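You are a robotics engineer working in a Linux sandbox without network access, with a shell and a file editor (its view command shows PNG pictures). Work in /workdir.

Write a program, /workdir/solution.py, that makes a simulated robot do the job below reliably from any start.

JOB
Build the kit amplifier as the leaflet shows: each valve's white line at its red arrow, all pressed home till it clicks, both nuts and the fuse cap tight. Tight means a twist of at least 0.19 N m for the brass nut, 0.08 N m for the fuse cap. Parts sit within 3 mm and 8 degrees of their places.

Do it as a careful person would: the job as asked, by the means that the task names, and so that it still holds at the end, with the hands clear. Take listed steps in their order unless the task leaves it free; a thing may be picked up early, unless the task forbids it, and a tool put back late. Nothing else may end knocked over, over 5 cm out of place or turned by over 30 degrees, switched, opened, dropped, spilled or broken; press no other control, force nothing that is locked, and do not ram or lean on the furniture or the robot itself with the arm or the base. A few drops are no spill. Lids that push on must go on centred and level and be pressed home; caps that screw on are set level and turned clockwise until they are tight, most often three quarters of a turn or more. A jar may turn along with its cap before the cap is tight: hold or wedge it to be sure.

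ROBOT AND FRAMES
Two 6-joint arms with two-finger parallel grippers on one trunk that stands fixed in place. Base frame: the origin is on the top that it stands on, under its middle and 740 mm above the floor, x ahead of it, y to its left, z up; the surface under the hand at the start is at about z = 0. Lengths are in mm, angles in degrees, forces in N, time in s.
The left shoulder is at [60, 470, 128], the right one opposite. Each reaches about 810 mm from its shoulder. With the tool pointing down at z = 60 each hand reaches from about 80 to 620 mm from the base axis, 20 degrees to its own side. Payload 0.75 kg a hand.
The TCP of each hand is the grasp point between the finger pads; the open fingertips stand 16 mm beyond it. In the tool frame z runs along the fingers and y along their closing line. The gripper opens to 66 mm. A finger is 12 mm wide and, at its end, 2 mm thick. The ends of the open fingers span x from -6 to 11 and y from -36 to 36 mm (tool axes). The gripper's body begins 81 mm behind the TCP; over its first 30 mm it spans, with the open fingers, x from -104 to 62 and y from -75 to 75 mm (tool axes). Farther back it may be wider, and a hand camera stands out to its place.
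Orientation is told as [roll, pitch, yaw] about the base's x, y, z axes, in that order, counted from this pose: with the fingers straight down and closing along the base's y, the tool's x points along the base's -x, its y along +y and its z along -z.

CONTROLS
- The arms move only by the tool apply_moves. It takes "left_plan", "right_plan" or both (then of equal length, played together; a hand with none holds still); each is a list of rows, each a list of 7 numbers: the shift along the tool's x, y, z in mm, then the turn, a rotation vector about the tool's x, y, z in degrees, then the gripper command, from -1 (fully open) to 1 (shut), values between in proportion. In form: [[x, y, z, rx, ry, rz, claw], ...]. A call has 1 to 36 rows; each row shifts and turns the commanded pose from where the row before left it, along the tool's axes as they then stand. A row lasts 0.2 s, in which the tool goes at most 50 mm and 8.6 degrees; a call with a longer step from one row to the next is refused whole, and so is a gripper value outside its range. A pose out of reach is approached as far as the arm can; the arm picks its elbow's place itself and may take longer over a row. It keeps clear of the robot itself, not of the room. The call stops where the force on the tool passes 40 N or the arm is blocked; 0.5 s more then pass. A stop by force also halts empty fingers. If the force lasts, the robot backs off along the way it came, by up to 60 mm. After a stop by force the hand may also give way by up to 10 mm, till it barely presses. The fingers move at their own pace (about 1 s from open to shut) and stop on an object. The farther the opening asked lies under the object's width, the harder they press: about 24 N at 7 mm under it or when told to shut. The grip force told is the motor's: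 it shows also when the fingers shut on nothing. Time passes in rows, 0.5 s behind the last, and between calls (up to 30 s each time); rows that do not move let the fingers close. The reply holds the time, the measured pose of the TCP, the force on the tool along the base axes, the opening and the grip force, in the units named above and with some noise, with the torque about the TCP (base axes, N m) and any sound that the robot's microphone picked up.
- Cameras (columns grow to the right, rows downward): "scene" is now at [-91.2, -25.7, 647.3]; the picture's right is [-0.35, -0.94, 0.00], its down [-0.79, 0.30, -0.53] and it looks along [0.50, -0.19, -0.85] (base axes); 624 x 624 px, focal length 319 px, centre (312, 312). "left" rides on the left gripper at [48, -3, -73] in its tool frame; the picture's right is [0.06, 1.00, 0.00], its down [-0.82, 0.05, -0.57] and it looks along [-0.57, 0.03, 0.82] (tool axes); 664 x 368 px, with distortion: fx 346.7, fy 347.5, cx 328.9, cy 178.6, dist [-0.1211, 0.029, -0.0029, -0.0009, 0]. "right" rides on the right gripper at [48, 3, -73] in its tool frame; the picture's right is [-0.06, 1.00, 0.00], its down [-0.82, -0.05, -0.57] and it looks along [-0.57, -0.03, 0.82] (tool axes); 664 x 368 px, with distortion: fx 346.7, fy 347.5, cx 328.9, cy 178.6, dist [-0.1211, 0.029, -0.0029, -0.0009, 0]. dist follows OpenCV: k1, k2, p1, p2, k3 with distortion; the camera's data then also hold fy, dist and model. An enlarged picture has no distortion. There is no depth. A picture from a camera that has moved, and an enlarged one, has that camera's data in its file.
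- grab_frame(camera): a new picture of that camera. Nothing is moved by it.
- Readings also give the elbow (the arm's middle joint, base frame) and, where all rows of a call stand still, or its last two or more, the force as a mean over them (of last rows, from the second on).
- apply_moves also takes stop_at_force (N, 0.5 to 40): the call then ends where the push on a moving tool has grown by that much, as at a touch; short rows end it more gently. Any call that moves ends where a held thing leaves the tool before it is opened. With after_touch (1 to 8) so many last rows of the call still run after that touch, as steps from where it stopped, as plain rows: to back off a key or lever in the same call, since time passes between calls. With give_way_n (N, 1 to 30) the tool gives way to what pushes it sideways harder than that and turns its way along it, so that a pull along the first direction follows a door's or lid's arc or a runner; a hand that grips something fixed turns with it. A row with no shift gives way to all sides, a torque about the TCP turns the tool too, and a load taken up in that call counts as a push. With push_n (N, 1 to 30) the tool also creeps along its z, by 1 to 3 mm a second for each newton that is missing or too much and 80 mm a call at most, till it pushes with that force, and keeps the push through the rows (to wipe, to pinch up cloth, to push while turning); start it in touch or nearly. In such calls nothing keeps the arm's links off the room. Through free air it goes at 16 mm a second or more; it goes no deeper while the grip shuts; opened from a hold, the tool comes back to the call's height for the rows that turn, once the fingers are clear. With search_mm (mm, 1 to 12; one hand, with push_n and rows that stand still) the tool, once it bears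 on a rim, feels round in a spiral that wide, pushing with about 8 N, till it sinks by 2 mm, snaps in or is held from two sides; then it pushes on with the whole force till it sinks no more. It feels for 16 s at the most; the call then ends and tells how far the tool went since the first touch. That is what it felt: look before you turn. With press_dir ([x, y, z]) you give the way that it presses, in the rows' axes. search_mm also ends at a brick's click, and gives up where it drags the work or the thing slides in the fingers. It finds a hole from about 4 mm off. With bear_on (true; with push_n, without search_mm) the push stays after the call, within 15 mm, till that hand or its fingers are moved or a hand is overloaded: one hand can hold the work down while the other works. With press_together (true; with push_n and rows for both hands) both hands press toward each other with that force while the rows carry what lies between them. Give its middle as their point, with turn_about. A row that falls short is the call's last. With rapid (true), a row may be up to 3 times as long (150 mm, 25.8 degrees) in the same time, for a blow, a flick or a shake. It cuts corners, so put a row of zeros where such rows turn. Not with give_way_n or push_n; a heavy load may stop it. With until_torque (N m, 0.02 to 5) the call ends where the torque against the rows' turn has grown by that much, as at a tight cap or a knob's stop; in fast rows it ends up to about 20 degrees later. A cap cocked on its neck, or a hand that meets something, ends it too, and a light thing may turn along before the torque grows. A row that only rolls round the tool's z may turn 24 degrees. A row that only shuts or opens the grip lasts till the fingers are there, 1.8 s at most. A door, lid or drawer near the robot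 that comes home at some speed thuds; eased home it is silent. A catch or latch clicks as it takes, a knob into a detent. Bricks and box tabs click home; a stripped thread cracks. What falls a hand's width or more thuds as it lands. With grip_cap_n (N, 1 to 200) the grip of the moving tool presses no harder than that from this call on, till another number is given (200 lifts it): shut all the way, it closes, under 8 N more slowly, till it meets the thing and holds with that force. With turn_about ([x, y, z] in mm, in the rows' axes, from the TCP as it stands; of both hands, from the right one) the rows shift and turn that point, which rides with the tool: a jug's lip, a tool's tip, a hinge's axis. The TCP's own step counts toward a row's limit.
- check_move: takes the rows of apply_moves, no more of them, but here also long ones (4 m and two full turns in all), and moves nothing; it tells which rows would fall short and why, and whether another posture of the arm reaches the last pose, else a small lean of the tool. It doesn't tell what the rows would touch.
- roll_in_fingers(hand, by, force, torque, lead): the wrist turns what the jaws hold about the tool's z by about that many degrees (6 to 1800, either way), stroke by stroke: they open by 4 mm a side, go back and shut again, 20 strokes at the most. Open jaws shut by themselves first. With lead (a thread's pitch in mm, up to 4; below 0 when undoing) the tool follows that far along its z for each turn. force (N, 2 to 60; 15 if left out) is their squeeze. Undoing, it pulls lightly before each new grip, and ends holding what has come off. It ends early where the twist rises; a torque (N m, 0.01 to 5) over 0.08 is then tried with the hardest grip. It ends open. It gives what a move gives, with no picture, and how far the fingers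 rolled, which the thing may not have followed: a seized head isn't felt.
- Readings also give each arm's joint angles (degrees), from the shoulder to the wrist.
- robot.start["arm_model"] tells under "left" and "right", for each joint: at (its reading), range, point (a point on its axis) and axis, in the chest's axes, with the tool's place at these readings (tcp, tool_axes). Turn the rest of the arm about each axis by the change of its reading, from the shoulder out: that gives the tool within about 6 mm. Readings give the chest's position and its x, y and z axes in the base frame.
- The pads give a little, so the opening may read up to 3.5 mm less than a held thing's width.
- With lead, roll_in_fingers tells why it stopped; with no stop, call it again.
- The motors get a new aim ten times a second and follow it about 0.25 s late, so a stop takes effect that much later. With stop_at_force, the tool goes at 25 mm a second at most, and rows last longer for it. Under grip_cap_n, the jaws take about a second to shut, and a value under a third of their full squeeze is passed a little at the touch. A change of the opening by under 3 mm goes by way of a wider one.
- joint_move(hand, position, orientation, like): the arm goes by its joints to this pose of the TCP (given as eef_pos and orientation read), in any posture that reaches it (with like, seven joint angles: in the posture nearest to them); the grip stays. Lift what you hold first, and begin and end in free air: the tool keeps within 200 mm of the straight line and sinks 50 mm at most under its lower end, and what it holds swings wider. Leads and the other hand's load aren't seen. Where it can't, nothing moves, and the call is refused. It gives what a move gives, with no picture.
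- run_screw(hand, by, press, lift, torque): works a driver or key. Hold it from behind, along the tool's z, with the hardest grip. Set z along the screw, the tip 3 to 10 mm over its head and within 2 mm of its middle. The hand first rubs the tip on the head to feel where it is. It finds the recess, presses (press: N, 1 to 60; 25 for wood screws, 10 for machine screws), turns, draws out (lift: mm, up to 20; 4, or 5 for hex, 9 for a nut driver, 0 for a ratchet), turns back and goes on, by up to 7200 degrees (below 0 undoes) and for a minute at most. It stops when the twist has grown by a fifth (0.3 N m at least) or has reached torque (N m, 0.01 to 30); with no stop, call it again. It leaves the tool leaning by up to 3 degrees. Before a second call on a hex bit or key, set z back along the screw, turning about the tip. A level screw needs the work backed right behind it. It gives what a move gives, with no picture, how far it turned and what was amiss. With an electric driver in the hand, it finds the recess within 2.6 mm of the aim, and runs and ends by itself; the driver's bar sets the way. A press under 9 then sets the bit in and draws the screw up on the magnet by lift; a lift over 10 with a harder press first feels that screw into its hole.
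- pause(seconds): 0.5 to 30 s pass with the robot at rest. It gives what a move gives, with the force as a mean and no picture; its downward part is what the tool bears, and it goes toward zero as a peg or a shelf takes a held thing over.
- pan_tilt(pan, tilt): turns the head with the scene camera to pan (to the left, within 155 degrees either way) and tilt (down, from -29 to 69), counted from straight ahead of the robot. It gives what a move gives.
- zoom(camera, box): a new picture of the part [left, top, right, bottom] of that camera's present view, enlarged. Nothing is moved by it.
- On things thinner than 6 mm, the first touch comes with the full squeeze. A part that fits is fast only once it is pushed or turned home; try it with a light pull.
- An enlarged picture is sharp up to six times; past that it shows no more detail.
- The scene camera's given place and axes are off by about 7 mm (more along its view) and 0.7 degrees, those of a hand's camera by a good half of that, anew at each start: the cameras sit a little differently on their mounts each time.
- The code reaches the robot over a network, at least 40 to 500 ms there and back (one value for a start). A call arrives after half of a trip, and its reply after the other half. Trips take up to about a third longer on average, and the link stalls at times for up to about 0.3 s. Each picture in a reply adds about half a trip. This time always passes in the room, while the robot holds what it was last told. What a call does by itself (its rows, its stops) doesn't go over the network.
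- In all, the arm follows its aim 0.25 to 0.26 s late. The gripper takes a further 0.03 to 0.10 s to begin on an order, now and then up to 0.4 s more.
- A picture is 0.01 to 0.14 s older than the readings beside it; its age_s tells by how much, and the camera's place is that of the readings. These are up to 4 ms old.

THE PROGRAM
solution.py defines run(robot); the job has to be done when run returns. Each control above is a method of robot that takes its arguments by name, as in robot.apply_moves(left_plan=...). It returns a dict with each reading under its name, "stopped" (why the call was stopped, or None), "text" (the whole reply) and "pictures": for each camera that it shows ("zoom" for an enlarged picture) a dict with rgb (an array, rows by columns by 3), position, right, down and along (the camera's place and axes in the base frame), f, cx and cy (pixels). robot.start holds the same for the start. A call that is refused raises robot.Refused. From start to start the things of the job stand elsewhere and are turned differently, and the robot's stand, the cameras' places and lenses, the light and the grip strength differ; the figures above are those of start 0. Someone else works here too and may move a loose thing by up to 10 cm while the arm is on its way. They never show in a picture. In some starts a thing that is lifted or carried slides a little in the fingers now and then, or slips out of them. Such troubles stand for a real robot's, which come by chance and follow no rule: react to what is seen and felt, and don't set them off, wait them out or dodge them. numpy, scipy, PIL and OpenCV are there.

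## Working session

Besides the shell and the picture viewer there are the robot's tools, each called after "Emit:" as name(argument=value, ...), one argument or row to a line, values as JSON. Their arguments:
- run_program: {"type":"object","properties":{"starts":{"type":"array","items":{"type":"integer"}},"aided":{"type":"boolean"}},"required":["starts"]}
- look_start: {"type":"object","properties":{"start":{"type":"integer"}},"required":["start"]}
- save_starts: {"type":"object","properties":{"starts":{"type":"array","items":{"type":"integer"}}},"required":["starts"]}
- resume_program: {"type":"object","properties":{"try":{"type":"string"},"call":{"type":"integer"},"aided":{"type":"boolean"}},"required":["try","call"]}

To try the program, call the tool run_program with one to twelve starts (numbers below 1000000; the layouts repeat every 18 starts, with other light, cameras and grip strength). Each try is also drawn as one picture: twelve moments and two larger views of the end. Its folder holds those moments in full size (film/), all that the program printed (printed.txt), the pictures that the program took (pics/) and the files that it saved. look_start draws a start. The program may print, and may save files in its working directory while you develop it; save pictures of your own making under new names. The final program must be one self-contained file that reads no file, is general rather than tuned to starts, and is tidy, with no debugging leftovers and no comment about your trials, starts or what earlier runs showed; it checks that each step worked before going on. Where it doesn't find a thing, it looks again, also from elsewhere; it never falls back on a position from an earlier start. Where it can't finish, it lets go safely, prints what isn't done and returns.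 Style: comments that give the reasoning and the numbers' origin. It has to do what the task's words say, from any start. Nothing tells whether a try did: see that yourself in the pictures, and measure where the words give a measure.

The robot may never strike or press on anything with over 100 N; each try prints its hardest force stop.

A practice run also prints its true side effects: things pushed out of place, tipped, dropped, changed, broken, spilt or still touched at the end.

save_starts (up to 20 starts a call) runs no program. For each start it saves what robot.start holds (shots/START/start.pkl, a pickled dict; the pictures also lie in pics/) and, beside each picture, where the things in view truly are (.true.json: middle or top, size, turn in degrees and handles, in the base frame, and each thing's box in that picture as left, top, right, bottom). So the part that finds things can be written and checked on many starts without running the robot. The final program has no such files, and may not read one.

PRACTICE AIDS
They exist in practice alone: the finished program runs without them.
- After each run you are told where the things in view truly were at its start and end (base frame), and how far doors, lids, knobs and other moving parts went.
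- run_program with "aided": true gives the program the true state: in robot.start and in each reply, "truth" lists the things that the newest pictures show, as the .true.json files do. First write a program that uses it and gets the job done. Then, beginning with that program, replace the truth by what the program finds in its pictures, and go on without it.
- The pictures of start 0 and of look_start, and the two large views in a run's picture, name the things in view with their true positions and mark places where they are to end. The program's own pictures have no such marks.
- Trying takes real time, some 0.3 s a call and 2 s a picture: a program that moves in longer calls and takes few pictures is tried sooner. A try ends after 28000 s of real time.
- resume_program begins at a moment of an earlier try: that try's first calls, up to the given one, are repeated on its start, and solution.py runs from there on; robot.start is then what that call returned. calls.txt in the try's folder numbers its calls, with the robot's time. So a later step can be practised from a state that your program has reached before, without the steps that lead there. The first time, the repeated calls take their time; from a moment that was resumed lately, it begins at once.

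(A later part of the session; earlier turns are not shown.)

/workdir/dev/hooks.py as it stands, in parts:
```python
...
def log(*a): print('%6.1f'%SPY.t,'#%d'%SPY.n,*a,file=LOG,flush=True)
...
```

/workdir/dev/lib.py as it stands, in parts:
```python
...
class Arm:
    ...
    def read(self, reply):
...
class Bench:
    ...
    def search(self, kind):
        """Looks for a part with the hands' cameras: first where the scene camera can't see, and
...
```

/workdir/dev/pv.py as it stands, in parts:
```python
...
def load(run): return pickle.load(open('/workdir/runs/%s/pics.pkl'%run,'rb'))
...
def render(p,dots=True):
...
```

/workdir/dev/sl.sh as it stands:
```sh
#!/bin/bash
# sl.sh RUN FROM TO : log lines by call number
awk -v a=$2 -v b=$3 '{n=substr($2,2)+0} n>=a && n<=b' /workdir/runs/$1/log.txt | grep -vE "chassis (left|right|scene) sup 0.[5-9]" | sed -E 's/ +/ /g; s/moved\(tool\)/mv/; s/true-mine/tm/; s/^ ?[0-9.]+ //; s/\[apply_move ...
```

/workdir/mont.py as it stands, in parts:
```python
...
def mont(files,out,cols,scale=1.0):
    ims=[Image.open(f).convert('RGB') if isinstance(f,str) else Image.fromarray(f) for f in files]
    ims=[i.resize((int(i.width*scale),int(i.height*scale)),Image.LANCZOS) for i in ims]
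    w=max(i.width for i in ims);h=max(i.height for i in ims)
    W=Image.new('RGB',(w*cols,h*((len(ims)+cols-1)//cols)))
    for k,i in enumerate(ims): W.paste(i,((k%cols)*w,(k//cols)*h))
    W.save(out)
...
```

Emit:
run_program(
  starts=[144,146,147,149,152,155,156,161],
  aided=true,
)

```text
start 144: the program ran to its end; ended at 3038 s after 1873 calls; force stops 0; side effects: none; picture: runs/026_start144/film.png
truly, at the start (base frame, mm): amplifier chassis middle [218.0, -177.0, 54.0], turned 2.0 degrees; output transformer middle [380.0, 12.0, 22.0], turned -87.0 degrees; output transformer middle [463.0, 98.0, 22.0], turned 137.0 degrees; fuse middle [310.0, -571.0, 20.0], turned -90.0 degrees; brass nut middle [249.0, -5.0, 7.0], turned 37.0 degrees; brass nut middle [121.0, 102.0, 7.0], turned 0.0 degrees; plug-in capacitor middle [493.0, 181.0, 29.0], turned -5.0 degrees; plug-in capacitor middle [156.0, -23.0, 29.0], turned -178.0 degrees; rectifier valve middle [435.0, -365.0, 51.0], turned 53.0 degrees; small valve middle [306.0, -335.0, 29.0], turned 123.0 degrees; small valve middle [358.0, -514.0, 19.0], turned -20.0 degrees; valve shield middle [363.0, -315.0, 24.0], turned 83.0 degrees; valve shield middle [176.0, -310.0, 24.0], turned 86.0 degrees; power valve middle [452.0, -422.0, 48.0], turned 0.0 degrees; power valve middle [518.0, -609.0, 48.0], turned 44.0 degrees; fuse cap middle [207.0, -534.0, 15.0], turned -130.0 degrees
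truly, at the end (base frame, mm): amplifier chassis middle [217.0, -178.0, 54.0], turned 2.0 degrees; output transformer middle [328.0, -115.0, 72.0], turned 57.0 degrees; output transformer middle [102.0, -125.0, 72.0], turned 102.0 degrees; fuse middle [335.0, -241.0, 70.0], turned 173.0 degrees; brass nut middle [327.0, -115.0, 100.0], turned -170.0 degrees; brass nut middle [102.0, -124.0, 100.0], turned -88.0 degrees; plug-in capacitor middle [161.0, -117.0, 80.0], turned -61.0 degrees; plug-in capacitor middle [268.0, -113.0, 81.0], turned -135.0 degrees; rectifier valve middle [215.0, -122.0, 102.0], turned 4.0 degrees; small valve middle [182.0, -187.0, 80.0], turned 3.0 degrees; small valve middle [252.0, -184.0, 80.0], turned 2.0 degrees; valve shield middle [182.0, -187.0, 74.0], turned 175.0 degrees; valve shield middle [252.0, -184.0, 74.0], turned -36.0 degrees; power valve middle [317.0, -186.0, 99.0], turned 2.0 degrees; power valve middle [118.0, -194.0, 99.0], turned 3.0 degrees; fuse cap middle [335.0, -241.0, 75.0], turned 54.0 degrees
capacitor: the capacitor stands askew
capacitor: the capacitor stands askew
lamp lens: the lamp lens does not go home
lamp lens: the lamp lens is not where it was seen
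real 5871 cpu 241 sim 3038 calls 1873 began 06:57 rss 455

start 146: the program ran to its end; ended at 2750 s after 1507 calls; force stops 0; side effects: none; picture: runs/026_start146/film.png
truly, at the start (base frame, mm): amplifier chassis middle [310.0, -20.0, 54.0], turned -90.0 degrees; output transformer middle [376.0, 279.0, 22.0], turned -59.0 degrees; output transformer middle [113.0, 209.0, 22.0], turned 153.0 degrees; fuse middle [310.0, -371.0, 20.0], turned -90.0 degrees; brass nut middle [65.0, 111.0, 7.0], turned 123.0 degrees; brass nut middle [262.0, 214.0, 7.0], turned 99.0 degrees; plug-in capacitor middle [144.0, -83.0, 29.0], turned 171.0 degrees; plug-in capacitor middle [242.0, 329.0, 29.0], turned -170.0 degrees; rectifier valve middle [322.0, -277.0, 33.0], turned 65.0 degrees; small valve middle [310.0, -239.0, 37.0], turned -110.0 degrees; small valve middle [249.0, -389.0, 11.0], turned 71.0 degrees; valve shield middle [128.0, -188.0, 24.0], turned 150.0 degrees; valve shield middle [491.0, -212.0, 24.0], turned 40.0 degrees; power valve middle [517.0, -281.0, 48.0], turned -46.0 degrees; power valve middle [536.0, -388.0, 48.0], turned 64.0 degrees; fuse cap middle [138.0, -238.0, 15.0], turned -160.0 degrees
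truly, at the end (base frame, mm): amplifier chassis middle [312.0, -19.0, 54.0], turned -89.0 degrees; output transformer middle [371.0, -131.0, 72.0], turned 72.0 degrees; output transformer middle [368.0, 94.0, 72.0], turned -166.0 degrees; brass nut middle [371.0, -132.0, 100.0], turned 154.0 degrees; brass nut middle [368.0, 94.0, 100.0], turned -41.0 degrees; plug-in capacitor middle [374.0, -71.0, 80.0], turned -49.0 degrees; plug-in capacitor middle [373.0, 33.0, 81.0], turned 152.0 degrees; rectifier valve middle [368.0, -19.0, 102.0], turned -90.0 degrees; small valve middle [304.0, -54.0, 80.0], turned -89.0 degrees; small valve middle [303.0, 16.0, 80.0], turned -88.0 degrees; valve shield middle [303.0, 16.0, 74.0], turned -87.0 degrees; valve shield middle [304.0, -54.0, 74.0], turned 51.0 degrees; power valve middle [301.0, -120.0, 99.0], turned -89.0 degrees; power valve middle [298.0, 80.0, 99.0], turned -90.0 degrees; fuse cap middle [245.0, -135.0, 75.0], turned 120.0 degrees; pointer knob middle [245.0, 10.0, 63.0], turned -90.0 degrees
transformer: stopped in row 3 (left hand): the held thing left the tool; the commanded pose is now the measured one
transformer: the chassis is not where it was seen
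transformer: the transformer leans on a rim
transformer: the transformer does not go home
real 4849 cpu 299 sim 2750 calls 1507 began 06:57 rss 449

start 147: the program ran to its end; ended at 2332 s after 1298 calls; force stops 0; side effects: none; picture: runs/026_start147/film.png
truly, at the start (base frame, mm): amplifier chassis middle [310.0, -20.0, 54.0], turned -90.0 degrees; output transformer middle [509.0, 338.0, 22.0], turned -163.0 degrees; output transformer middle [63.0, 165.0, 22.0], turned -34.0 degrees; fuse middle [310.0, -371.0, 20.0], turned -90.0 degrees; brass nut middle [113.0, 34.0, 7.0], turned -71.0 degrees; brass nut middle [173.0, 163.0, 7.0], turned -39.0 degrees; plug-in capacitor middle [159.0, 212.0, 29.0], turned 13.0 degrees; plug-in capacitor middle [102.0, 255.0, 29.0], turned 73.0 degrees; rectifier valve middle [447.0, -355.0, 51.0], turned 40.0 degrees; small valve middle [356.0, -199.0, 10.0], turned 78.0 degrees; small valve middle [310.0, -305.0, 37.0], turned -60.0 degrees; valve shield middle [237.0, -240.0, 24.0], turned -137.0 degrees; valve shield middle [395.0, -465.0, 24.0], turned -176.0 degrees; power valve middle [560.0, -259.0, 48.0], turned -20.0 degrees; power valve middle [476.0, -469.0, 48.0], turned 108.0 degrees; fuse cap middle [151.0, -246.0, 15.0], turned -22.0 degrees
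truly, at the end (base frame, mm): amplifier chassis middle [310.0, -20.0, 54.0], turned -90.0 degrees; output transformer middle [369.0, 93.0, 72.0], turned 16.0 degrees; output transformer middle [369.0, -132.0, 72.0], turned 165.0 degrees; brass nut middle [368.0, -133.0, 100.0], turned -6.0 degrees; brass nut middle [368.0, 93.0, 100.0], turned -75.0 degrees; plug-in capacitor middle [372.0, -73.0, 80.0], turned 104.0 degrees; plug-in capacitor middle [372.0, 32.0, 81.0], turned 53.0 degrees; rectifier valve middle [366.0, -20.0, 102.0], turned -89.0 degrees; small valve middle [302.0, 15.0, 80.0], turned -90.0 degrees; small valve middle [302.0, -55.0, 80.0], turned -90.0 degrees; valve shield middle [302.0, -55.0, 74.0], turned 165.0 degrees; valve shield middle [302.0, 15.0, 74.0], turned 65.0 degrees; power valve middle [298.0, 80.0, 99.0], turned -90.0 degrees; power valve middle [298.0, -120.0, 99.0], turned -92.0 degrees; fuse cap middle [242.0, -135.0, 75.0], turned -112.0 degrees; pointer knob middle [244.0, -50.0, 63.0], turned -91.0 degrees
capacitor: stopped in row 8 (left hand): the held thing left the tool; the commanded pose is now the measured one
small valve: no clear way
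small valve: no clear way
real 3994 cpu 253 sim 2331 calls 1298 began 06:58 rss 449

start 149: the program ran to its end; ended at 2234 s after 1292 calls; force stops 0; side effects: none; picture: runs/026_start149/film.png
truly, at the start (base frame, mm): amplifier chassis middle [267.0, -23.0, 54.0], turned -16.0 degrees; output transformer middle [376.0, 413.0, 22.0], turned 87.0 degrees; output transformer middle [498.0, 314.0, 22.0], turned -55.0 degrees; brass nut middle [105.0, 147.0, 7.0], turned 110.0 degrees; brass nut middle [25.0, 256.0, 7.0], turned -73.0 degrees; plug-in capacitor middle [370.0, 202.0, 29.0], turned 106.0 degrees; plug-in capacitor middle [504.0, 180.0, 29.0], turned 114.0 degrees; rectifier valve middle [434.0, -320.0, 51.0], turned -172.0 degrees; small valve middle [283.0, -183.0, 10.0], turned 99.0 degrees; small valve middle [358.0, -329.0, 19.0], turned 50.0 degrees; valve shield middle [207.0, -496.0, 24.0], turned -101.0 degrees; valve shield middle [48.0, -275.0, 24.0], turned -87.0 degrees; power valve middle [344.0, -177.0, 15.0], turned -121.0 degrees; power valve middle [490.0, -450.0, 48.0], turned -53.0 degrees; fuse cap middle [194.0, -290.0, 15.0], turned -13.0 degrees; pointer knob middle [364.0, 283.0, 10.0], turned -137.0 degrees
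truly, at the end (base frame, mm): amplifier chassis middle [267.0, -23.0, 54.0], turned -16.0 degrees; output transformer middle [173.0, 62.0, 72.0], turned 141.0 degrees; output transformer middle [391.0, 2.0, 72.0], turned -82.0 degrees; brass nut middle [391.0, 2.0, 100.0], turned 18.0 degrees; brass nut middle [173.0, 63.0, 100.0], turned 16.0 degrees; plug-in capacitor middle [232.0, 50.0, 80.0], turned 180.0 degrees; plug-in capacitor middle [334.0, 21.0, 81.0], turned 48.0 degrees; rectifier valve middle [282.0, 31.0, 102.0], turned -16.0 degrees; small valve middle [298.0, -40.0, 80.0], turned -15.0 degrees; small valve middle [231.0, -22.0, 80.0], turned -14.0 degrees; valve shield middle [298.0, -40.0, 74.0], turned 92.0 degrees; valve shield middle [231.0, -22.0, 74.0], turned -86.0 degrees; power valve middle [360.0, -62.0, 99.0], turned -15.0 degrees; power valve middle [167.0, -8.0, 99.0], turned -16.0 degrees; fuse cap middle [359.0, -120.0, 75.0], turned 145.0 degrees; pointer knob middle [220.0, -79.0, 63.0], turned -19.0 degrees
valve shield: the valve shield is not where it was seen
real 3711 cpu 242 sim 2233 calls 1292 began 06:58 rss 428

start 152: the program ran to its end; ended at 1807 s after 1087 calls; force stops 0; side effects: none; picture: runs/026_start152/film.png
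truly, at the start (base frame, mm): amplifier chassis middle [333.0, -22.0, 54.0], turned -92.0 degrees; output transformer middle [103.0, 87.0, 22.0], turned 35.0 degrees; output transformer middle [387.0, 202.0, 22.0], turned 96.0 degrees; brass nut middle [181.0, 75.0, 7.0], turned 20.0 degrees; brass nut middle [68.0, 212.0, 7.0], turned 92.0 degrees; plug-in capacitor middle [408.0, 330.0, 29.0], turned -147.0 degrees; plug-in capacitor middle [162.0, 338.0, 14.0], turned -155.0 degrees; rectifier valve middle [497.0, -326.0, 51.0], turned 0.0 degrees; small valve middle [310.0, -239.0, 37.0], turned -110.0 degrees; small valve middle [364.0, -314.0, 29.0], turned -146.0 degrees; valve shield middle [139.0, -28.0, 24.0], turned 173.0 degrees; valve shield middle [266.0, -435.0, 24.0], turned -157.0 degrees; power valve middle [395.0, -239.0, 53.0], turned -65.0 degrees; power valve middle [432.0, -408.0, 48.0], turned 96.0 degrees; fuse cap middle [156.0, -364.0, 15.0], turned -104.0 degrees; pointer knob middle [551.0, 224.0, 10.0], turned -18.0 degrees
truly, at the end (base frame, mm): amplifier chassis middle [333.0, -22.0, 54.0], turned -92.0 degrees; output transformer middle [388.0, -136.0, 72.0], turned -137.0 degrees; output transformer middle [395.0, 89.0, 72.0], turned -28.0 degrees; brass nut middle [388.0, -137.0, 100.0], turned -114.0 degrees; brass nut middle [394.0, 89.0, 100.0], turned -51.0 degrees; plug-in capacitor middle [397.0, 29.0, 80.0], turned 137.0 degrees; plug-in capacitor middle [393.0, -77.0, 80.0], turned 56.0 degrees; rectifier valve middle [389.0, -24.0, 102.0], turned -91.0 degrees; small valve middle [326.0, 13.0, 80.0], turned -90.0 degrees; small valve middle [324.0, -57.0, 80.0], turned -94.0 degrees; valve shield middle [326.0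, 13.0, 74.0], turned -180.0 degrees; valve shield middle [324.0, -57.0, 74.0], turned 42.0 degrees; power valve middle [324.0, 78.0, 99.0], turned -92.0 degrees; power valve middle [319.0, -122.0, 99.0], turned -91.0 degrees; fuse cap middle [262.0, -135.0, 75.0], turned -134.0 degrees; pointer knob middle [551.0, 224.0, 10.0], turned -18.0 degrees
transformer: the transformer is not where it was seen
capacitor: the capacitor stands askew
pointer knob: the pointer knob is not where it was seen
Traceback (most recent call last):
  File "solution.py", line 2925, in run
    try: _run(SPY)
         ~~~~^^^^^
  File "solution.py", line 2806, in run
    job.build()
    ~~~~~~~~~^^
  File "solution.py", line 2683, in build
    self.advance(step)
    ~~~~~~~~~~~~^^^^^^
  File "solution.py", line 2715, in advance
    self.deliver(part, place, way)
    ~~~~~~~~~~~~^^^^^^^^^^^^^^^^^^
  File "solution.py", line 2764, in deliver
    if handler.pick(part, grasp, opening) and kind in BASES:
       ~~~~~~~~~~~~^^^^^^^^^^^^^^^^^^^^^^
  File "solution.py", line 2854, in _
    r=f(self,*a,**k)
  File "solution.py", line 2260, in pick
    if not self.locate(part):
           ~~~~~~~~~~~^^^^^^
  File "solution.py", line 2234, in locate
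    self.seek_nearby(part, glimpsed=seen.score > 0.2)
    ~~~~~~~~~~~~~~~~^^^^^^^^^^^^^^^^^^^^^^^^^^^^^^^^^
  File "solution.py", line 2246, in seek_nearby
    bench.lookalikes += [part] * part.doubted
                        ~~~~~~~^~~~~~~~~~~~~~
TypeError: can't multiply sequence by non-int of type 'numpy.bool'
real 3094 cpu 197 sim 1807 calls 1087 began 06:58 rss 434

start 155: the program ran to its end; ended at 1684 s after 940 calls; force stops 0; side effects: none; picture: runs/026_start155/film.png
truly, at the start (base frame, mm): amplifier chassis middle [211.0, -126.0, 54.0], turned 86.0 degrees; output transformer middle [409.0, 33.0, 22.0], turned -64.0 degrees; output transformer middle [393.0, 125.0, 22.0], turned -128.0 degrees; fuse middle [310.0, -471.0, 20.0], turned -90.0 degrees; brass nut middle [70.0, 78.0, 7.0], turned 91.0 degrees; brass nut middle [118.0, 84.0, 7.0], turned 149.0 degrees; plug-in capacitor middle [113.0, 230.0, 29.0], turned 74.0 degrees; plug-in capacitor middle [334.0, 303.0, 29.0], turned 43.0 degrees; rectifier valve middle [395.0, -405.0, 57.0], turned -75.0 degrees; small valve middle [253.0, -333.0, 29.0], turned 68.0 degrees; small valve middle [349.0, -447.0, 10.0], turned -161.0 degrees; valve shield middle [366.0, -200.0, 24.0], turned -133.0 degrees; valve shield middle [433.0, -238.0, 24.0], turned -70.0 degrees; power valve middle [395.0, -339.0, 53.0], turned -65.0 degrees; power valve middle [565.0, -407.0, 48.0], turned -93.0 degrees; fuse cap middle [135.0, -575.0, 15.0], turned 28.0 degrees
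truly, at the end (base frame, mm): amplifier chassis middle [211.0, -126.0, 54.0], turned 86.0 degrees; output transformer middle [145.0, -234.0, 72.0], turned -58.0 degrees; output transformer middle [162.0, -9.0, 72.0], turned 125.0 degrees; fuse middle [287.0, -16.0, 70.0], turned 65.0 degrees; brass nut middle [145.0, -234.0, 100.0], turned 128.0 degrees; brass nut middle [162.0, -9.0, 100.0], turned -78.0 degrees; plug-in capacitor middle [145.0, -174.0, 80.0], turned 63.0 degrees; plug-in capacitor middle [153.0, -68.0, 80.0], turned -63.0 degrees; rectifier valve middle [155.0, -122.0, 102.0], turned 86.0 degrees; small valve middle [222.0, -91.0, 80.0], turned 89.0 degrees; small valve middle [216.0, -161.0, 80.0], turned 85.0 degrees; valve shield middle [222.0, -91.0, 74.0], turned 53.0 degrees; valve shield middle [216.0, -161.0, 74.0], turned -81.0 degrees; power valve middle [216.0, -226.0, 99.0], turned 86.0 degrees; power valve middle [231.0, -27.0, 99.0], turned 85.0 degrees; fuse cap middle [135.0, -575.0, 15.0], turned 28.0 degrees
capacitor: the capacitor stands askew
capacitor: the capacitor stands askew
valve shield: the valve shield is not where it was seen
fuse cap: the fuse cap is not where it was seen
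Traceback (most recent call last):
  File "solution.py", line 2925, in run
    try: _run(SPY)
         ~~~~^^^^^
  File "solution.py", line 2806, in run
    job.build()
    ~~~~~~~~~^^
  File "solution.py", line 2683, in build
    self.advance(step)
    ~~~~~~~~~~~~^^^^^^
  File "solution.py", line 2715, in advance
    self.deliver(part, place, way)
    ~~~~~~~~~~~~^^^^^^^^^^^^^^^^^^
  File "solution.py", line 2764, in deliver
    if handler.pick(part, grasp, opening) and kind in BASES:
       ~~~~~~~~~~~~^^^^^^^^^^^^^^^^^^^^^^
  File "solution.py", line 2854, in _
    r=f(self,*a,**k)
  File "solution.py", line 2260, in pick
    if not self.locate(part):
           ~~~~~~~~~~~^^^^^^
  File "solution.py", line 2234, in locate
    self.seek_nearby(part, glimpsed=seen.score > 0.2)
    ~~~~~~~~~~~~~~~~^^^^^^^^^^^^^^^^^^^^^^^^^^^^^^^^^
  File "solution.py", line 2246, in seek_nearby
    bench.lookalikes += [part] * part.doubted
                        ~~~~~~~^~~~~~~~~~~~~~
TypeError: can't multiply sequence by non-int of type 'numpy.bool'
real 3021 cpu 210 sim 1682 calls 940 began 06:57 rss 454

start 156: the program ran to its end; ended at 2159 s after 1248 calls; force stops 0; side effects: none; picture: runs/026_start156/film.png
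truly, at the start (base frame, mm): amplifier chassis middle [219.0, -170.0, 54.0], turned -178.0 degrees; output transformer middle [406.0, 74.0, 22.0], turned -143.0 degrees; output transformer middle [332.0, 302.0, 22.0], turned -27.0 degrees; brass nut middle [193.0, 79.0, 7.0], turned 59.0 degrees; brass nut middle [91.0, 201.0, 7.0], turned -21.0 degrees; plug-in capacitor middle [387.0, -31.0, 29.0], turned 77.0 degrees; plug-in capacitor middle [108.0, 252.0, 29.0], turned -77.0 degrees; rectifier valve middle [483.0, -382.0, 18.0], turned -71.0 degrees; small valve middle [416.0, -252.0, 29.0], turned -166.0 degrees; small valve middle [310.0, -405.0, 37.0], turned -60.0 degrees; valve shield middle [320.0, 9.0, 24.0], turned -107.0 degrees; valve shield middle [179.0, -354.0, 24.0], turned 52.0 degrees; power valve middle [493.0, -330.0, 15.0], turned -92.0 degrees; power valve middle [435.0, -478.0, 48.0], turned -117.0 degrees; fuse cap middle [179.0, -445.0, 15.0], turned 178.0 degrees; pointer knob middle [399.0, 258.0, 10.0], turned -166.0 degrees
truly, at the end (base frame, mm): amplifier chassis middle [218.0, -170.0, 54.0], turned -178.0 degrees; output transformer middle [108.0, -232.0, 72.0], turned -111.0 degrees; output transformer middle [334.0, -223.0, 72.0], turned 123.0 degrees; brass nut middle [334.0, -223.0, 100.0], turned 148.0 degrees; brass nut middle [108.0, -233.0, 100.0], turned -123.0 degrees; plug-in capacitor middle [274.0, -230.0, 80.0], turned -141.0 degrees; plug-in capacitor middle [168.0, -233.0, 80.0], turned -25.0 degrees; rectifier valve middle [221.0, -226.0, 102.0], turned -177.0 degrees; small valve middle [253.0, -160.0, 80.0], turned -177.0 degrees; small valve middle [183.0, -163.0, 80.0], turned -176.0 degrees; valve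 shield middle [253.0, -160.0, 74.0], turned 44.0 degrees; valve shield middle [183.0, -163.0, 74.0], turned 144.0 degrees; power valve middle [318.0, -154.0, 99.0], turned -177.0 degrees; power valve middle [118.0, -162.0, 99.0], turned -179.0 degrees; fuse cap middle [101.0, -107.0, 75.0], turned -143.0 degrees; pointer knob middle [186.0, -105.0, 63.0], turned -176.0 degrees
brass nut: stopped in row 7 (left hand): the held thing left the tool; the commanded pose is now the measured one
real 3794 cpu 241 sim 2158 calls 1248 began 06:57 rss 427

start 161: the program ran to its end; ended at 2529 s after 1232 calls; force stops 0; side effects: none; picture: runs/026_start161/film.png
truly, at the start (base frame, mm): amplifier chassis middle [296.0, -81.0, 54.0], turned 5.0 degrees; output transformer middle [257.0, 123.0, 22.0], turned 92.0 degrees; output transformer middle [419.0, 107.0, 22.0], turned 138.0 degrees; fuse middle [310.0, -371.0, 20.0], turned -90.0 degrees; brass nut middle [113.0, 83.0, 7.0], turned 107.0 degrees; brass nut middle [190.0, 72.0, 7.0], turned -51.0 degrees; plug-in capacitor middle [245.0, 290.0, 29.0], turned -62.0 degrees; plug-in capacitor middle [330.0, 78.0, 29.0], turned -63.0 degrees; rectifier valve middle [434.0, -306.0, 51.0], turned 174.0 degrees; small valve middle [310.0, -239.0, 37.0], turned -110.0 degrees; small valve middle [310.0, -305.0, 37.0], turned -60.0 degrees; valve shield middle [167.0, -271.0, 24.0], turned -62.0 degrees; valve shield middle [259.0, -277.0, 24.0], turned 79.0 degrees; power valve middle [493.0, -344.0, 48.0], turned 7.0 degrees; power valve middle [355.0, -394.0, 48.0], turned 102.0 degrees; fuse cap middle [259.0, -410.0, 15.0], turned -80.0 degrees
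truly, at the end (base frame, mm): amplifier chassis middle [296.0, -81.0, 54.0], turned 5.0 degrees; output transformer middle [403.0, -13.0, 72.0], turned 97.0 degrees; output transformer middle [178.0, -34.0, 72.0], turned 121.0 degrees; brass nut middle [403.0, -12.0, 100.0], turned 104.0 degrees; brass nut middle [178.0, -33.0, 100.0], turned -141.0 degrees; plug-in capacitor middle [345.0, -13.0, 81.0], turned -56.0 degrees; plug-in capacitor middle [238.0, -24.0, 80.0], turned -108.0 degrees; rectifier valve middle [291.0, -25.0, 102.0], turned 6.0 degrees; small valve middle [332.0, -85.0, 80.0], turned 6.0 degrees; small valve middle [262.0, -92.0, 80.0], turned 4.0 degrees; valve shield middle [262.0, -92.0, 74.0], turned -7.0 degrees; valve shield middle [332.0, -85.0, 74.0], turned -56.0 degrees; power valve middle [397.0, -83.0, 99.0], turned 5.0 degrees; power valve middle [198.0, -102.0, 99.0], turned 6.0 degrees; fuse cap middle [417.0, -137.0, 75.0], turned 141.0 degrees; pointer knob middle [332.0, -143.0, 63.0], turned 4.0 degrees
capacitor: the capacitor stands askew
real 3939 cpu 136 sim 2528 calls 1232 began 06:58 rss 419
```

```bash
cd /workdir
for s in 144 146 147 149 152 155 156 161; do echo == $s; grep "TROUBLE" runs/026_start$s/log.txt | sed -E 's/ +/ /g' | cut -c1-130 | head -20; done; dev/sl.sh 026_start152 1030 1090 150 | tail -32
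```

```text
== 144
 809.9 #506 TROUBLE the capacitor stands askew ['confirm', 'mount', 'deliver', 'advance', 'build']
 909.1 #565 TROUBLE the capacitor stands askew ['confirm', 'mount', 'deliver', 'advance', 'build']
2664.6 #1672 TROUBLE the lamp lens does not go home ['mount', 'deliver', 'advance', 'build', 'run']
2711.3 #1693 TROUBLE the lamp lens is not where it was seen ['locate', 'pick', 'deliver', 'advance', 'build']
== 146
 132.5 #49 TROUBLE stopped in row 3 (left hand): the held thing left the tool; the commanded pose is now the measured one ['follow
 317.7 #137 TROUBLE the chassis is not where it was seen ['sight_chassis', 'mount', 'deliver', 'advance', 'build']
 638.9 #321 TROUBLE the transformer leans on a rim ['confirm', 'mount', 'deliver', 'advance', 'build']
 804.7 #382 TROUBLE the transformer does not go home ['mount', 'deliver', 'advance', 'build', 'run']
== 147
 835.1 #491 TROUBLE stopped in row 8 (left hand): the held thing left the tool; the commanded pose is now the measured one ['follo
1224.1 #674 TROUBLE no clear way ['route', 'travel', 'pick', 'deliver', 'advance']
1224.1 #684 TROUBLE no clear way ['route', 'travel', 'pick', 'deliver', 'advance']
== 149
1301.1 #757 TROUBLE the valve shield is not where it was seen ['locate', 'pick', 'deliver', 'advance', 'build']
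== 152
 112.7 #42 TROUBLE the transformer is not where it was seen ['locate', 'pick', 'deliver', 'advance', 'build']
 779.8 #474 TROUBLE the capacitor stands askew ['confirm', 'mount', 'deliver', 'advance', 'build']
1791.2 #1073 TROUBLE the pointer knob is not where it was seen ['locate', 'pick', 'deliver', 'advance', 'build']
== 155
 802.8 #463 TROUBLE the capacitor stands askew ['confirm', 'mount', 'deliver', 'advance', 'build']
 863.1 #499 TROUBLE the capacitor stands askew ['confirm', 'mount', 'deliver', 'advance', 'build']
1232.0 #685 TROUBLE the valve shield is not where it was seen ['locate', 'pick', 'deliver', 'advance', 'build']
1661.8 #926 TROUBLE the fuse cap is not where it was seen ['locate', 'pick', 'deliver', 'advance', 'build']
== 156
 552.3 #308 TROUBLE stopped in row 7 (left hand): the held thing left the tool; the commanded pose is now the measured one ['follo
== 161
1365.3 #679 TROUBLE the capacitor stands askew ['confirm', 'mount', 'deliver', 'advance', 'build']
#1057 hold [-1. -0.1 -0.5 0.3 0.5 0.7] no truth
#1065 dip(7) -3.0 miss [0.5 0.3] [ 0.3 0.2 8.3 0. -0.1 -0.2] F [2.7, -4.9, -0.3] [0.05, -0.03, 0.04] w 27.2 
#1066 heard: snap
#1066 lower -2 [ 0.5 0.2 0.1 0.1 -0.4 -0.2] F [-1.0, 2.9, -3.3] [-0.04, 0.03, -0.03] w 27.1 
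#1066 inserted True ['snap', 'snap', 'snap'] tool lean 1
#1070 look confirm 0.74 mv [-0.1 0. -0.3] turn 0.9 w 45.1 no truth
#1070 mounted no truth likeness 0.72
#1070 PICK pointer knob left at [556. 223.5 9.3] lean 0 tilt 12 open 45.0 score 0.80
#1072 look locate 0.48 mv [ 0.8 -2.2 -0.2] turn 0.0 w 45.1 tm [-1.8 0.5 0.5] yaw -18 tilt 0 z [0.0, 19.0]
#1073 TROUBLE the pointer knob is not where it was seen ['locate', 'pick', 'deliver', 'advance', 'build']
#1073 RECOVER
#1073 SURVEY
#1084 missing [] racks 3 leaflets 2 fallen [] min score 0.75
#1084 PICK pointer knob left at [554. 221.9 9.3] lean 0 tilt 12 open 45.0 score 0.75
#1086 look locate 0.50 mv [-0.3 0.3 0.1] turn 0.0 w 45.1 tm [-1.4 0.9 0.3] yaw -18 tilt 0 z [0.0, 19.0]
#1087 END transformer tm [0.1 0.1 0. ] yaw 64 tilt 0 z [50.0, 94.0]
#1087 END transformer tm [1. 1. 0.] yaw -45 tilt 0 z [50.0, 94.0]
#1087 END brass nut tm [-0.9 0.1 -0.3] yaw 41 tilt 0 z [94.0, 107.0]
#1087 END brass nut tm [ 1. -0. -0.3] yaw -22 tilt 0 z [94.0, 107.0]
#1087 END capacitor tm [0.2 0.2 0.5] yaw -131 tilt 0 z [51.0, 109.0]
#1087 END capacitor tm [-0.1 0.1 0.5] yaw 148 tilt 1 z [51.0, 110.0]
#1087 END rectifier valve tm [ 0. -0. 0.5] yaw 1 tilt 0 z [51.0, 153.0]
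#1087 END small valve tm [ 0.2 -0.3 1. ] yaw -2 tilt 0 z [51.0, 108.0]
#1087 END small valve tm [-0.2 -0.3 1. ] yaw 2 tilt 0 z [51.0, 108.0]
#1087 END valve shield tm [ 0.2 -0.3 0. ] yaw 134 tilt 0 z [50.0, 98.0]
#1087 END valve shield tm [-0.2 -0.3 -0. ] yaw -88 tilt 0 z [50.0, 98.0]
#1087 END power valve tm [ 1.5 -0.5 1. ] yaw 1 tilt 0 z [51.0, 146.0]
#1087 END power valve tm [-0.5 -0.4 1. ] yaw 0 tilt 0 z [51.0, 146.0]
#1087 END fuse no truth
#1087 END fuse cap tm [ 1. -0.4 -0. ] yaw -42 tilt 0 z [60.0, 90.0]
#1087 END lamp lens no truth
#1087 END pointer knob no truth
```

```bash
cd /workdir && dev/sl.sh 026_start155 915 941 150 | grep -v END | head -24; python3 - <<'E'
import sys; sys.path[:0]=['/workdir/dev']
from pv import *
P=load('026_start152'); Q=load('026_start155')
g=lambda P,n:[p for p in P if p['n']==n][-1]
print([(p['n'],p['tag']) for p in Q if p['n']>915])
mont([render(g(P,1072)),render(g(P,1086))]+[render(p) for p in Q if p['n']>915 and p['tag'] in('locate','glance')],'/workdir/tmp/v.png',2,1)
E
```

```text
#915 nudge 2.7 [-0.5 0.2 4.7 1.3 0.2 -0. ] F [0.9, 0.0, -0.9] [0.11, -0.1, -0.02] w 5.3 
#916 lower -2 [-0.3 0.1 -0.8 -0.3 -0.2 -0.3] F [-0.3, -3.5, -1.9] [0.1, -0.04, 0.05] w 5.3 
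#917 press 6 [-0.4 -1.3 -0.8 -0.7 -0.2 -0.3] F [1.19, 1.07, 6.81] [-0.13, 0.13, 0.07] w 5.3 unsynced
#917 inserted True ['snap', 'snap', 'snap'] tool lean 1
#922 look confirm 0.65 mv [0.2 0.1 0.1] turn 0.6 w 24.0 tm [-0.1 -0. 0.1] yaw -21 tilt 0 z [54.0, 86.0]
#922 mounted tm [ 0.1 0. -0. ] yaw -21 tilt 0 z [54.0, 86.0] likeness 0.59
#922 PICK fuse cap left at [347.9 415.6 15. ] lean 0 tilt 12 open 39.0 score 0.53
#925 look locate 0.31 mv [-1.8 9.2 0.4] turn 0.0 w 39.5 no truth
#926 TROUBLE the fuse cap is not where it was seen ['locate', 'pick', 'deliver', 'advance', 'build']
#926 RECOVER
#926 SURVEY
#937 missing [] racks 3 leaflets 2 fallen [] min score 0.53
#937 PICK fuse cap left at [347.9 415.6 15. ] lean 0 tilt 12 open 39.0 score 0.53
#939 look locate 0.29 mv [-1.8 9.3 0.4] turn 0.0 w 39.5 no truth
[(921, 'confirm'), (922, 'confirm'), (925, 'locate'), (926, 'glance'), (928, 'find_chassis'), (929, 'find_chassis'), (937, 'survey'), (939, 'locate'), (940, 'run')]
```

View /workdir/tmp/v.png

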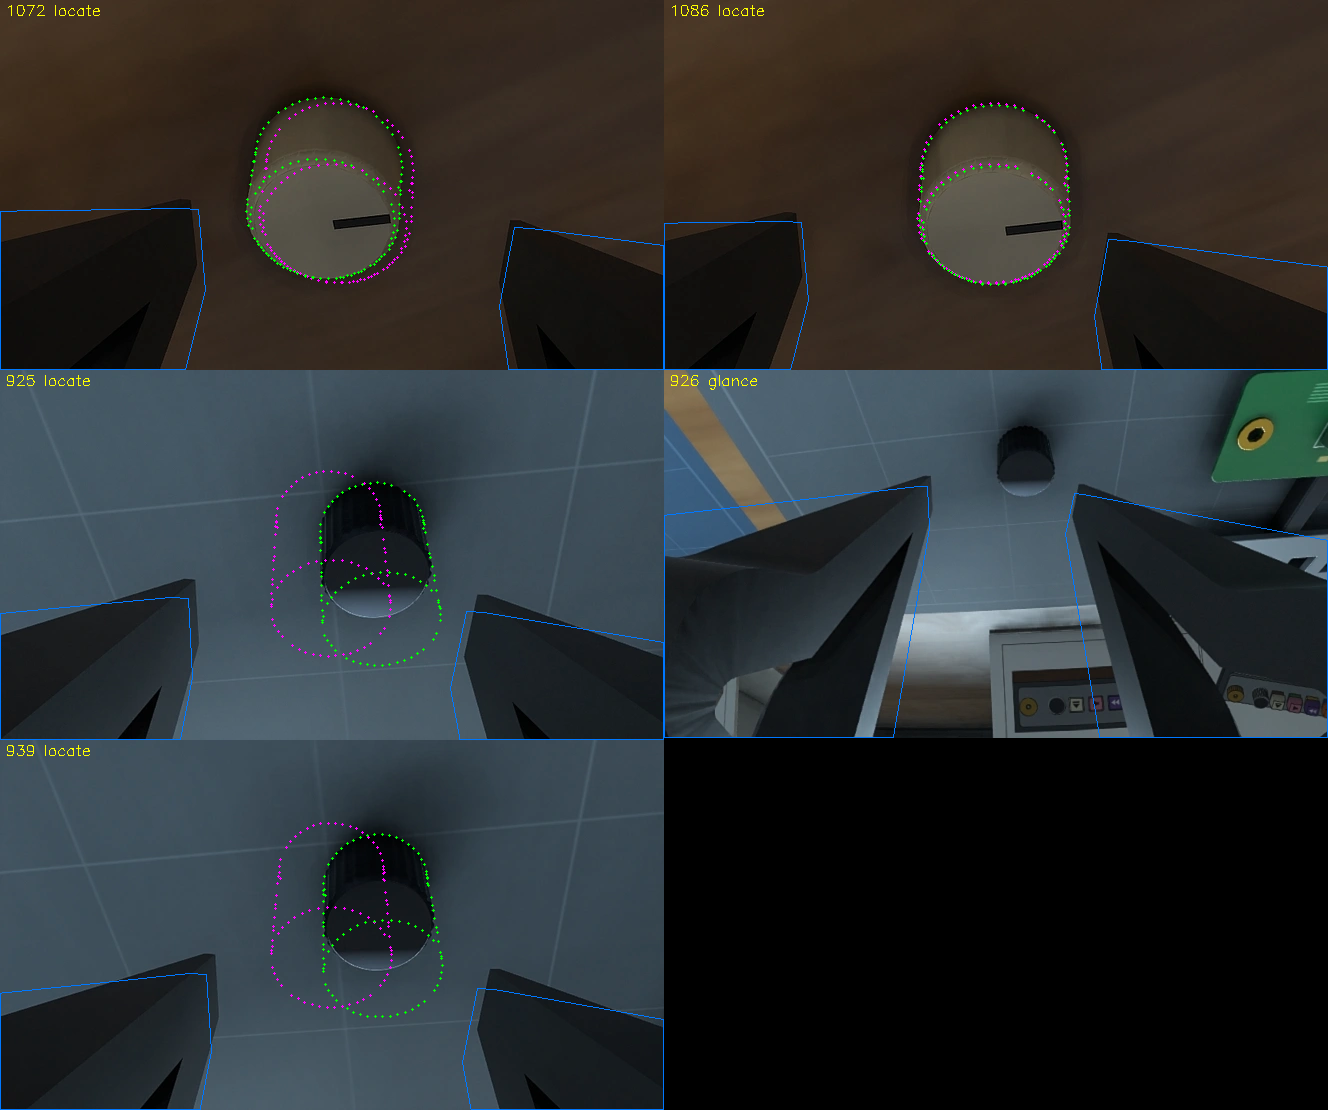

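```bash
cd /workdir && cat > tmp/l1.py <<'E'
import re,glob,sys,numpy as np
num=lambda s:np.array([float(x) for x in re.findall(r'-?\d+\.?\d*',s)])
R={}
for f in sorted(glob.glob('/workdir/runs/02[3-9]_*/log.txt')):
    L=open(f).read().split('\n'); kind=None
    for i,l in enumerate(L):
        m=re.search(r'PICK (.*?) (left|right).*lean (\d+).*score (\S+)',l)
        if m: kind=m.group(1); ln=int(m.group(3)); ps=float(m.group(4))
        m=re.search(r'look locate (\S+) moved\(tool\) (\[.*?\])(.*)',l)
        if m and ln<12:
            t=re.search(r'true-mine (\[.*?\])',m.group(3)); e=np.linalg.norm(num(t.group(1))) if t else None
            bad=any('not where' in x for x in L[i+1:i+3])
            R.setdefault(kind,[]).append((float(m.group(1)),ps,np.linalg.norm(num(m.group(2))).round(1),None if e is None else round(e),bad,f.split('/')[-2][9:]))
for k,v in R.items():
    ok=sorted(x for x in v if not x[4]); print(k,len(v),'lowest ok',[(x[0],x[1]) for x in ok[:4]])
    print('    refused',sorted({tuple(map(str,x[:4]))+x[5:] for x in v if x[4]},reverse=True)[:7])
E
python3 tmp/l1.py | tr -d "'" | cut -c1-300
```

```text
transformer 91 lowest ok [(0.45, 0.87), (0.47, 0.87), (0.51, 0.92), (0.56, 0.83)]
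    refused [(0.14, 0.86, 8.8, 80, 82), (0.04, 0.87, 16.5, 81, 152), (-0.32, 0.84, 11.0, 93, 75), (-0.31, 0.87, 10.1, 73, 84), (-0.26, 0.86, 6.5, 60, 141), (-0.25, 0.85, 12.6, 66, 135), (-0.21, 0.87, 13.2, 94, 126)]
brass nut 66 lowest ok [(0.55, 0.79), (0.57, 0.8), (0.57, 0.85), (0.59, 0.87)]
    refused [(-0.29, 0.74, 15.1, 81, 142)]
capacitor 90 lowest ok [(0.56, 0.92), (0.6, 0.93), (0.66, 0.91), (0.68, 0.93)]
    refused []
rectifier valve 40 lowest ok [(0.51, 0.65), (0.56, 0.58), (0.57, 0.61), (0.62, 0.65)]
    refused []
small valve 66 lowest ok [(0.43, 0.69), (0.55, 0.62), (0.62, 0.66), (0.64, 0.64)]
    refused []
valve shield 68 lowest ok [(0.43, 0.91), (0.56, 0.89), (0.58, 0.85), (0.63, 0.84)]
    refused [(0.21, 0.87, 8.1, 18, 149), (-0.36, 0.85, 14.5, 92, 108), (-0.32, 0.88, 4.6, 71, 83), (-0.28, 0.49, 3.3, 71, 155)]
power valve 69 lowest ok [(0.59, 0.6), (0.6, 0.68), (0.61, 0.61), (0.61, 0.62)]
    refused []
fuse 47 lowest ok [(0.39, 0.62), (0.44, 0.62), (0.46, 0.62), (0.52, 0.63)]
    refused [(0.28, 0.62, 5.5, 6, 115), (0.15, 0.46, 8.3, None, 115), (0.11, 0.62, 0.8, None, 115), (0.08, 0.77, 7.6, None, 142), (0.06, 0.68, 14.6, None, 73), (0.03, 0.5, 1.4, None, 115), (-0.35, 0.67, 4.9, None, 121)]
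fuse cap 50 lowest ok [(0.29, 0.53), (0.55, 0.8), (0.56, 0.66), (0.57, 0.78)]
    refused [(0.42, 0.49, 10.0, None, 126), (0.38, 0.55, 7.9, None, 126), (0.36, 0.5, 15.3, None, 126), (0.34, 0.49, 15.3, None, 126), (0.33, 0.46, 10.3, None, 137), (0.32, 0.47, 9.4, None, 137), (0.31, 0.53, 9.4, None, 155)]
lamp lens 25 lowest ok [(0.65, 0.89), (0.68, 0.86), (0.7, 0.85), (0.7, 0.86)]
    refused []Traceback (most recent call last):
  File "/workdir/tmp/l1.py", line 15, in <module>
    ok=sorted(x for x in v if not x[4]); print(k,len(v),'lowest ok',[(x[0],x[1]) for x in ok[:4]])
TypeError: '<' not supported between instances of 'int' and 'NoneType'
```

```bash
cd /workdir && dev/sl.sh 026_start144 1575 1790 140 | grep -v "chassis" | head -130
```

```text
#1575 nudge 4.5 [ 0.1 -2. 8.1 0. -0.2 -0.1] F [-1.8, -4.1, 10.7] [0.11, -0.01, 0.03] w 15.4 
#1581 dip(5) 0.1 miss [ 0.2 -0.7] [ 1. -1.9 8.3 -0.5 0.1 0. ] F [0.8, -3.7, 12.1] [-0.07, 0.2, 0.18] w 15.4 
#1582 nudge 4.5 [ 1.3 -1.8 8.2 -0.1 0.2 -0. ] F [0.1, -7.4, 13.0] [0.02, 0.15, 0.14] w 15.4 
#1592 dip(9) 0.0 miss [0.5 1.5] [ 1.3 -0.4 8.2 -0. -0.4 -0. ] F [-1.2, 0.4, 3.4] [0.01, 0.0, 0.04] w 15.4 
#1593 nudge 4.5 [ 2.1 -0.8 8.2 0.2 -0.4 0. ] F [-1.4, 0.4, 2.9] [-0.03, 0.02, 0.01] w 15.4 
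#1601 dip(7) -0.0 miss [-0. 0.5] [ 4. -0. 8.2 -0. -0.1 -0.2] F [2.0, -1.1, 1.9] [0.01, 0.07, 0.07] w 15.4 
#1602 nudge 4.5 [ 4.3 -0.3 8.1 0.2 -0.2 -0.2] F [-0.5, 0.4, 4.1] [-0.09, 0.05, 0.06] w 15.4 
#1607 dip(4) 0.1 miss [ 0.3 -0.2] [-2.7 -2.2 8.4 0.1 -0.2 0. ] F [0.7, 0.4, 3.7] [0.0, 0.02, 0.13] w 15.4 
#1608 nudge 4.5 [-2.1 -2.8 8.2 0.3 -0.3 -0.1] F [2.1, 0.1, 2.4] [0.07, -0.02, 0.08] w 15.4 
#1613 dip(4) -0.2 miss [ 0.3 -0.2] [ 0.6 -1.5 8. 0.1 0.1 0.2] F [-0.7, -1.8, 3.5] [0.07, -0.08, 0.04] w 15.4 
#1614 went: [0.2, -0.4, 0.0]
#1614 press 8 {'search_mm': 5} [ 0.5 -1.7 8.1 0.3 -0.7 0.6] F [-1.21, -1.58, 10.3] [0.07, 0.11, -0.11] w 15.4 unsynced
#1614 inserted False ['snap', 'snap', 'pop'] tool lean 25
#1615 lower 18 F [-1.7, -1.7, 0.2] [-0.07, 0.02, 0.01] w 15.4 unsynced
#1617 look check_hold 0.43 mv [0.1 0.1 0.1] turn 0.1 w 15.4 no truth
#1618 hold [ 0.1 0.1 0. 0.1 -0.1 0. ] no truth
#1624 dip(5) -0.3 miss [0.7 0.4] [-0.1 -1.8 7.9 -0.2 -0. -0.2] F [-0.2, 0.8, 1.9] [-0.03, -0.09, -0.08] w 15.4 
#1625 nudge 4.2 [-0.1 -2. 7.7 -0.3 -0.1 -0.1] F [0.2, -1.1, 6.1] [-0.14, 0.13, 0.03] w 15.4 
#1633 dip(7) -0.2 miss [ 0.7 -0.8] [ 0.9 -0.6 8. -0.2 0.2 -0. ] F [-0.5, -1.8, 1.9] [0.06, -0.09, 0.05] w 15.4 
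#1634 nudge 4.3 [ 1. -0.6 7.9 -0.1 0.2 -0.1] F [-1.0, -3.6, 3.2] [0.03, -0.13, 0.08] w 15.4 
#1638 dip(3) -0.3 miss [ 0.3 -0.4] [-1.4 -1.4 7.9 -0.3 -0.4 0.4] F [0.7, -0.3, 2.6] [-0.06, 0.09, -0.02] w 15.4 
#1639 nudge 4.2 [-1. -1.4 7.9 -0.1 -0.6 0.3] F [-3.0, -3.5, 5.4] [-0.02, -0.02, 0.03] w 15.4 
#1643 dip(3) -0.2 miss [-0. -0.6] [ 0.4 -1.2 8. 0. 0.2 0.9] F [-1.9, -1.4, 2.6] [0.01, -0.09, 0.0] w 15.4 
#1644 nudge 4.3 [ 1. -1.5 7.8 0. 0.1 0.7] F [0.1, -2.5, 3.2] [-0.02, -0.02, 0.1] w 15.4 
#1648 dip(3) -0.4 miss [0.2 0.4] [ 0.2 -0.1 7.8 -0.1 0. -0.5] F [-1.7, -3.9, 3.3] [0.04, -0.08, 0.06] w 15.4 
#1649 nudge 4.1 [ 0.6 -0.7 7.7 -0. 0.1 -0.6] F [-0.9, -4.6, 5.7] [-0.04, 0.01, 0.14] w 15.4 
#1653 dip(3) -0.3 miss [ 0. -0.5] [ 3.4 1.6 7.9 0.4 0.3 -0.4] F [-2.3, -1.5, 1.3] [0.02, -0.11, -0.02] w 15.4 
#1654 nudge 4.2 [ 4.1 1.4 7.8 0.7 0.2 -0.4] F [-1.0, -1.8, 3.3] [-0.06, 0.01, 0.09] w 15.4 
#1663 dip(8) -0.2 miss [ 0.6 -0.4] [-3.5 -1.4 8. 0.1 0.1 -0.3] F [-0.6, -3.4, 1.7] [0.1, -0.07, 0.01] w 15.4 
#1664 nudge 4.3 [-3.5 -1.3 8. 0.2 0.2 -0.3] F [-0.1, 0.0, 0.0] [0.09, -0.04, -0.02] w 15.4 
#1669 dip(4) -0.1 miss [-0.3 0.1] [ 0.1 -0.6 8.1 -0.6 0.1 0.6] F [-1.3, -0.6, 0.4] [0.08, -0.12, 0.02] w 15.4 
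#1670 went: [-4.7, -0.3, -0.3]
#1670 press 8 {'search_mm': 5} [ 2.5 3.7 7.6 -0.4 -0.4 0.8] F [1.46, -1.09, 10.4] [0.05, -0.07, -0.05] w 15.4 unsynced
#1670 inserted False ['snap', 'snap', 'pop'] tool lean 24
#1671 lower 18 F [1.5, 0.7, -1.2] [-0.1, 0.01, 0.04] w 15.4 unsynced
#1672 TROUBLE the lamp lens does not go home ['mount', 'deliver', 'advance', 'build', 'run']
#1672 RECOVER
#1674 press 4 F [0.96, -0.89, 4.01] [-0.17, 0.15, 0.21] w 15.4 unsynced
#1675 press 4 F [1.78, -1.62, 5.83] [-0.15, 0.06, 0.13] w 15.4 unsynced
#1678 SURVEY
#1689 missing [] racks 3 leaflets 2 fallen ['lamp lens'] min score 0.80
#1689 PICK lamp lens right at [ 137. -266.1 60.1] lean 94 tilt 90 open 36.0 score 0.80
#1691 look locate 0.32 mv [3.4 0.9 0.4] turn 0.2 w 35.2 no truth
#1693 TROUBLE the lamp lens is not where it was seen ['locate', 'pick', 'deliver', 'advance', 'build']
#1693 RECOVER
#1693 SURVEY
#1704 missing [] racks 3 leaflets 2 fallen ['lamp lens'] min score 0.80
#1704 PICK lamp lens right at [ 137. -266.1 60.1] lean 94 tilt 90 open 36.0 score 0.80
#1706 look locate 0.69 mv [ 0. -0.4 0.5] turn 0.4 w 35.2 no truth
#1712 look check_hold 0.63 mv [0.4 0.2 0.2] turn 0.2 w 17.2 no truth
#1712 hold [ 0.4 0.1 0.2 -0.2 -0.2 0. ] no truth
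#1712 SET DOWN [ 337.6 -360.8 9. ]
#1714 look check_hold 0.62 mv [ 0.2 -0.8 0.2] turn 0.1 w 17.2 no truth
#1714 hold [ 0.2 -0.8 0.2 -0. -0.1 -0. ] no truth
#1716 dip(2) -0.2 miss [1.4 0.9] F [0.1, -0.2, 4.9] [-0.08, 0.09, -0.02] w 16.8 
#1718 PICK lamp lens right at [ 346.2 -364.2 9. ] lean 90 tilt 45 open 36.0 score 0.80
#1720 look locate 0.63 mv [ 2.7 -0.5 -1.1] turn 0.1 w 35.7 no truth
#1726 look check_hold 0.53 mv [ 0.4 -1.4 -0.2] turn 0.2 w 16.6 no truth
#1726 hold [ 0.4 -1.5 -0.2 -0.3 -0. -0. ] no truth
#1726 SET DOWN [ 255. -365. 0.]
#1728 look check_hold 0.66 mv [0.4 2.5 0.5] turn 0.2 w 16.6 no truth
#1728 hold [ 0.4 2.5 0.5 0. -0.2 0. ] no truth
#1730 dip(2) 4.1 miss [-0.1 -0.9] F [6.3, -0.7, 16.9] [-0.13, 0.2, 0.13] w 16.6 
#1732 PICK lamp lens right at [ 256.4 -365.3 8.5] lean 0 tilt 0 open 36.0 score 0.80
#1734 look locate 0.82 mv [-0.8 -0.1 -0. ] turn 0.0 w 35.6 no truth
#1741 MOUNT lamp lens [-115. -68.]
#1744 look check_hold 0.19 mv [0.2 0.1 0.1] turn 0.2 w 16.8 no truth
#1744 hold [ 2.3 0. 0.3 0.1 -11.7 0. ] no truth
#1749 dip(4) -0.7 miss [-0.4 0.3] [-0.4 0.3 7.5 -0.5 0.2 -0.1] F [-0.8, -2.7, -0.3] [0.07, 0.0, -0.01] w 16.8 
#1750 nudge 3.8 [-0.6 0.2 5.6 -0.8 0.6 -0.1] F [-0.3, 1.8, -1.2] [0.05, -0.08, 0.0] w 16.8 
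#1751 lower -2 [-0.6 0.1 1.8 -0.1 0.1 -0.4] F [-0.4, -3.2, 10.5] [-0.16, -0.01, 0.13] w 16.8 
#1752 press 11 [-0.7 0.2 1.7 -0.1 0.1 -0.4] F [-0.47, -3.38, 12.71] [-0.19, 0.04, 0.11] w 16.8 unsynced
#1753 went: [-0.1, -0.2, -0.1] | heard: snap |  it sank and bears again, or is held from two sides
#1753 press 8 {'search_mm': 5} [-0.8 0. 1.7 -0.1 0.1 -0.4] F [0.03, -3.39, 13.11] [0.07, 0.01, 0.07] w 16.8 unsynced
#1753 inserted True ['snap', 'pop', 'snap'] tool lean 12
#1758 look confirm 0.80 mv [-0.2 0.2 -0.2] turn 0.4 w 35.7 no truth
#1758 mounted no truth likeness 0.81
#1758 PRESS HOME power valve right
#1763 heard: snap
#1763 dip(3) -0.4 miss [0.2 0.1] F [-2.0, -7.1, 6.5] [0.01, -0.05, 0.04] w 0.1 
#1764 pressed -0.4 ['pop', 'snap', 'snap']
#1764 PRESS HOME lamp lens right
#1770 dip(4) 0.4 miss [-0.4 0.5] F [-2.7, -10.4, 20.7] [-0.04, -0.04, 0.03] w 0.1 
#1771 pressed 0.4 ['pop', 'snap', 'snap']
#1771 PICK pointer knob left at [213.5 128.3 9.4] lean 0 tilt 0 open 45.0 score 0.89
#1774 look locate 0.80 mv [-1. -0.7 -0. ] turn 0.0 w 45.2 no truth
#1774 PICK pointer knob left at [214.5 127.6 9.4] lean 0 tilt 0 open 45.0 score 0.89
#1776 look locate 0.81 mv [ 0.5 0.3 -0. ] turn 0.0 w 45.2 no truth
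#1783 SET DOWN [105. 55. 0.]
#1786 look check_hold 0.67 mv [ 0.2 0.4 -0.2] turn 0.5 w 27.0 no truth
#1786 hold [ 0.1 0.3 -0.2 -0.4 0.3 -0.8] no truth
#1789 dip(3) 0.4 miss [-0.1 -2. ] F [-0.2, 0.5, 3.7] [0.11, -0.05, 0.06] w 27.0 
```

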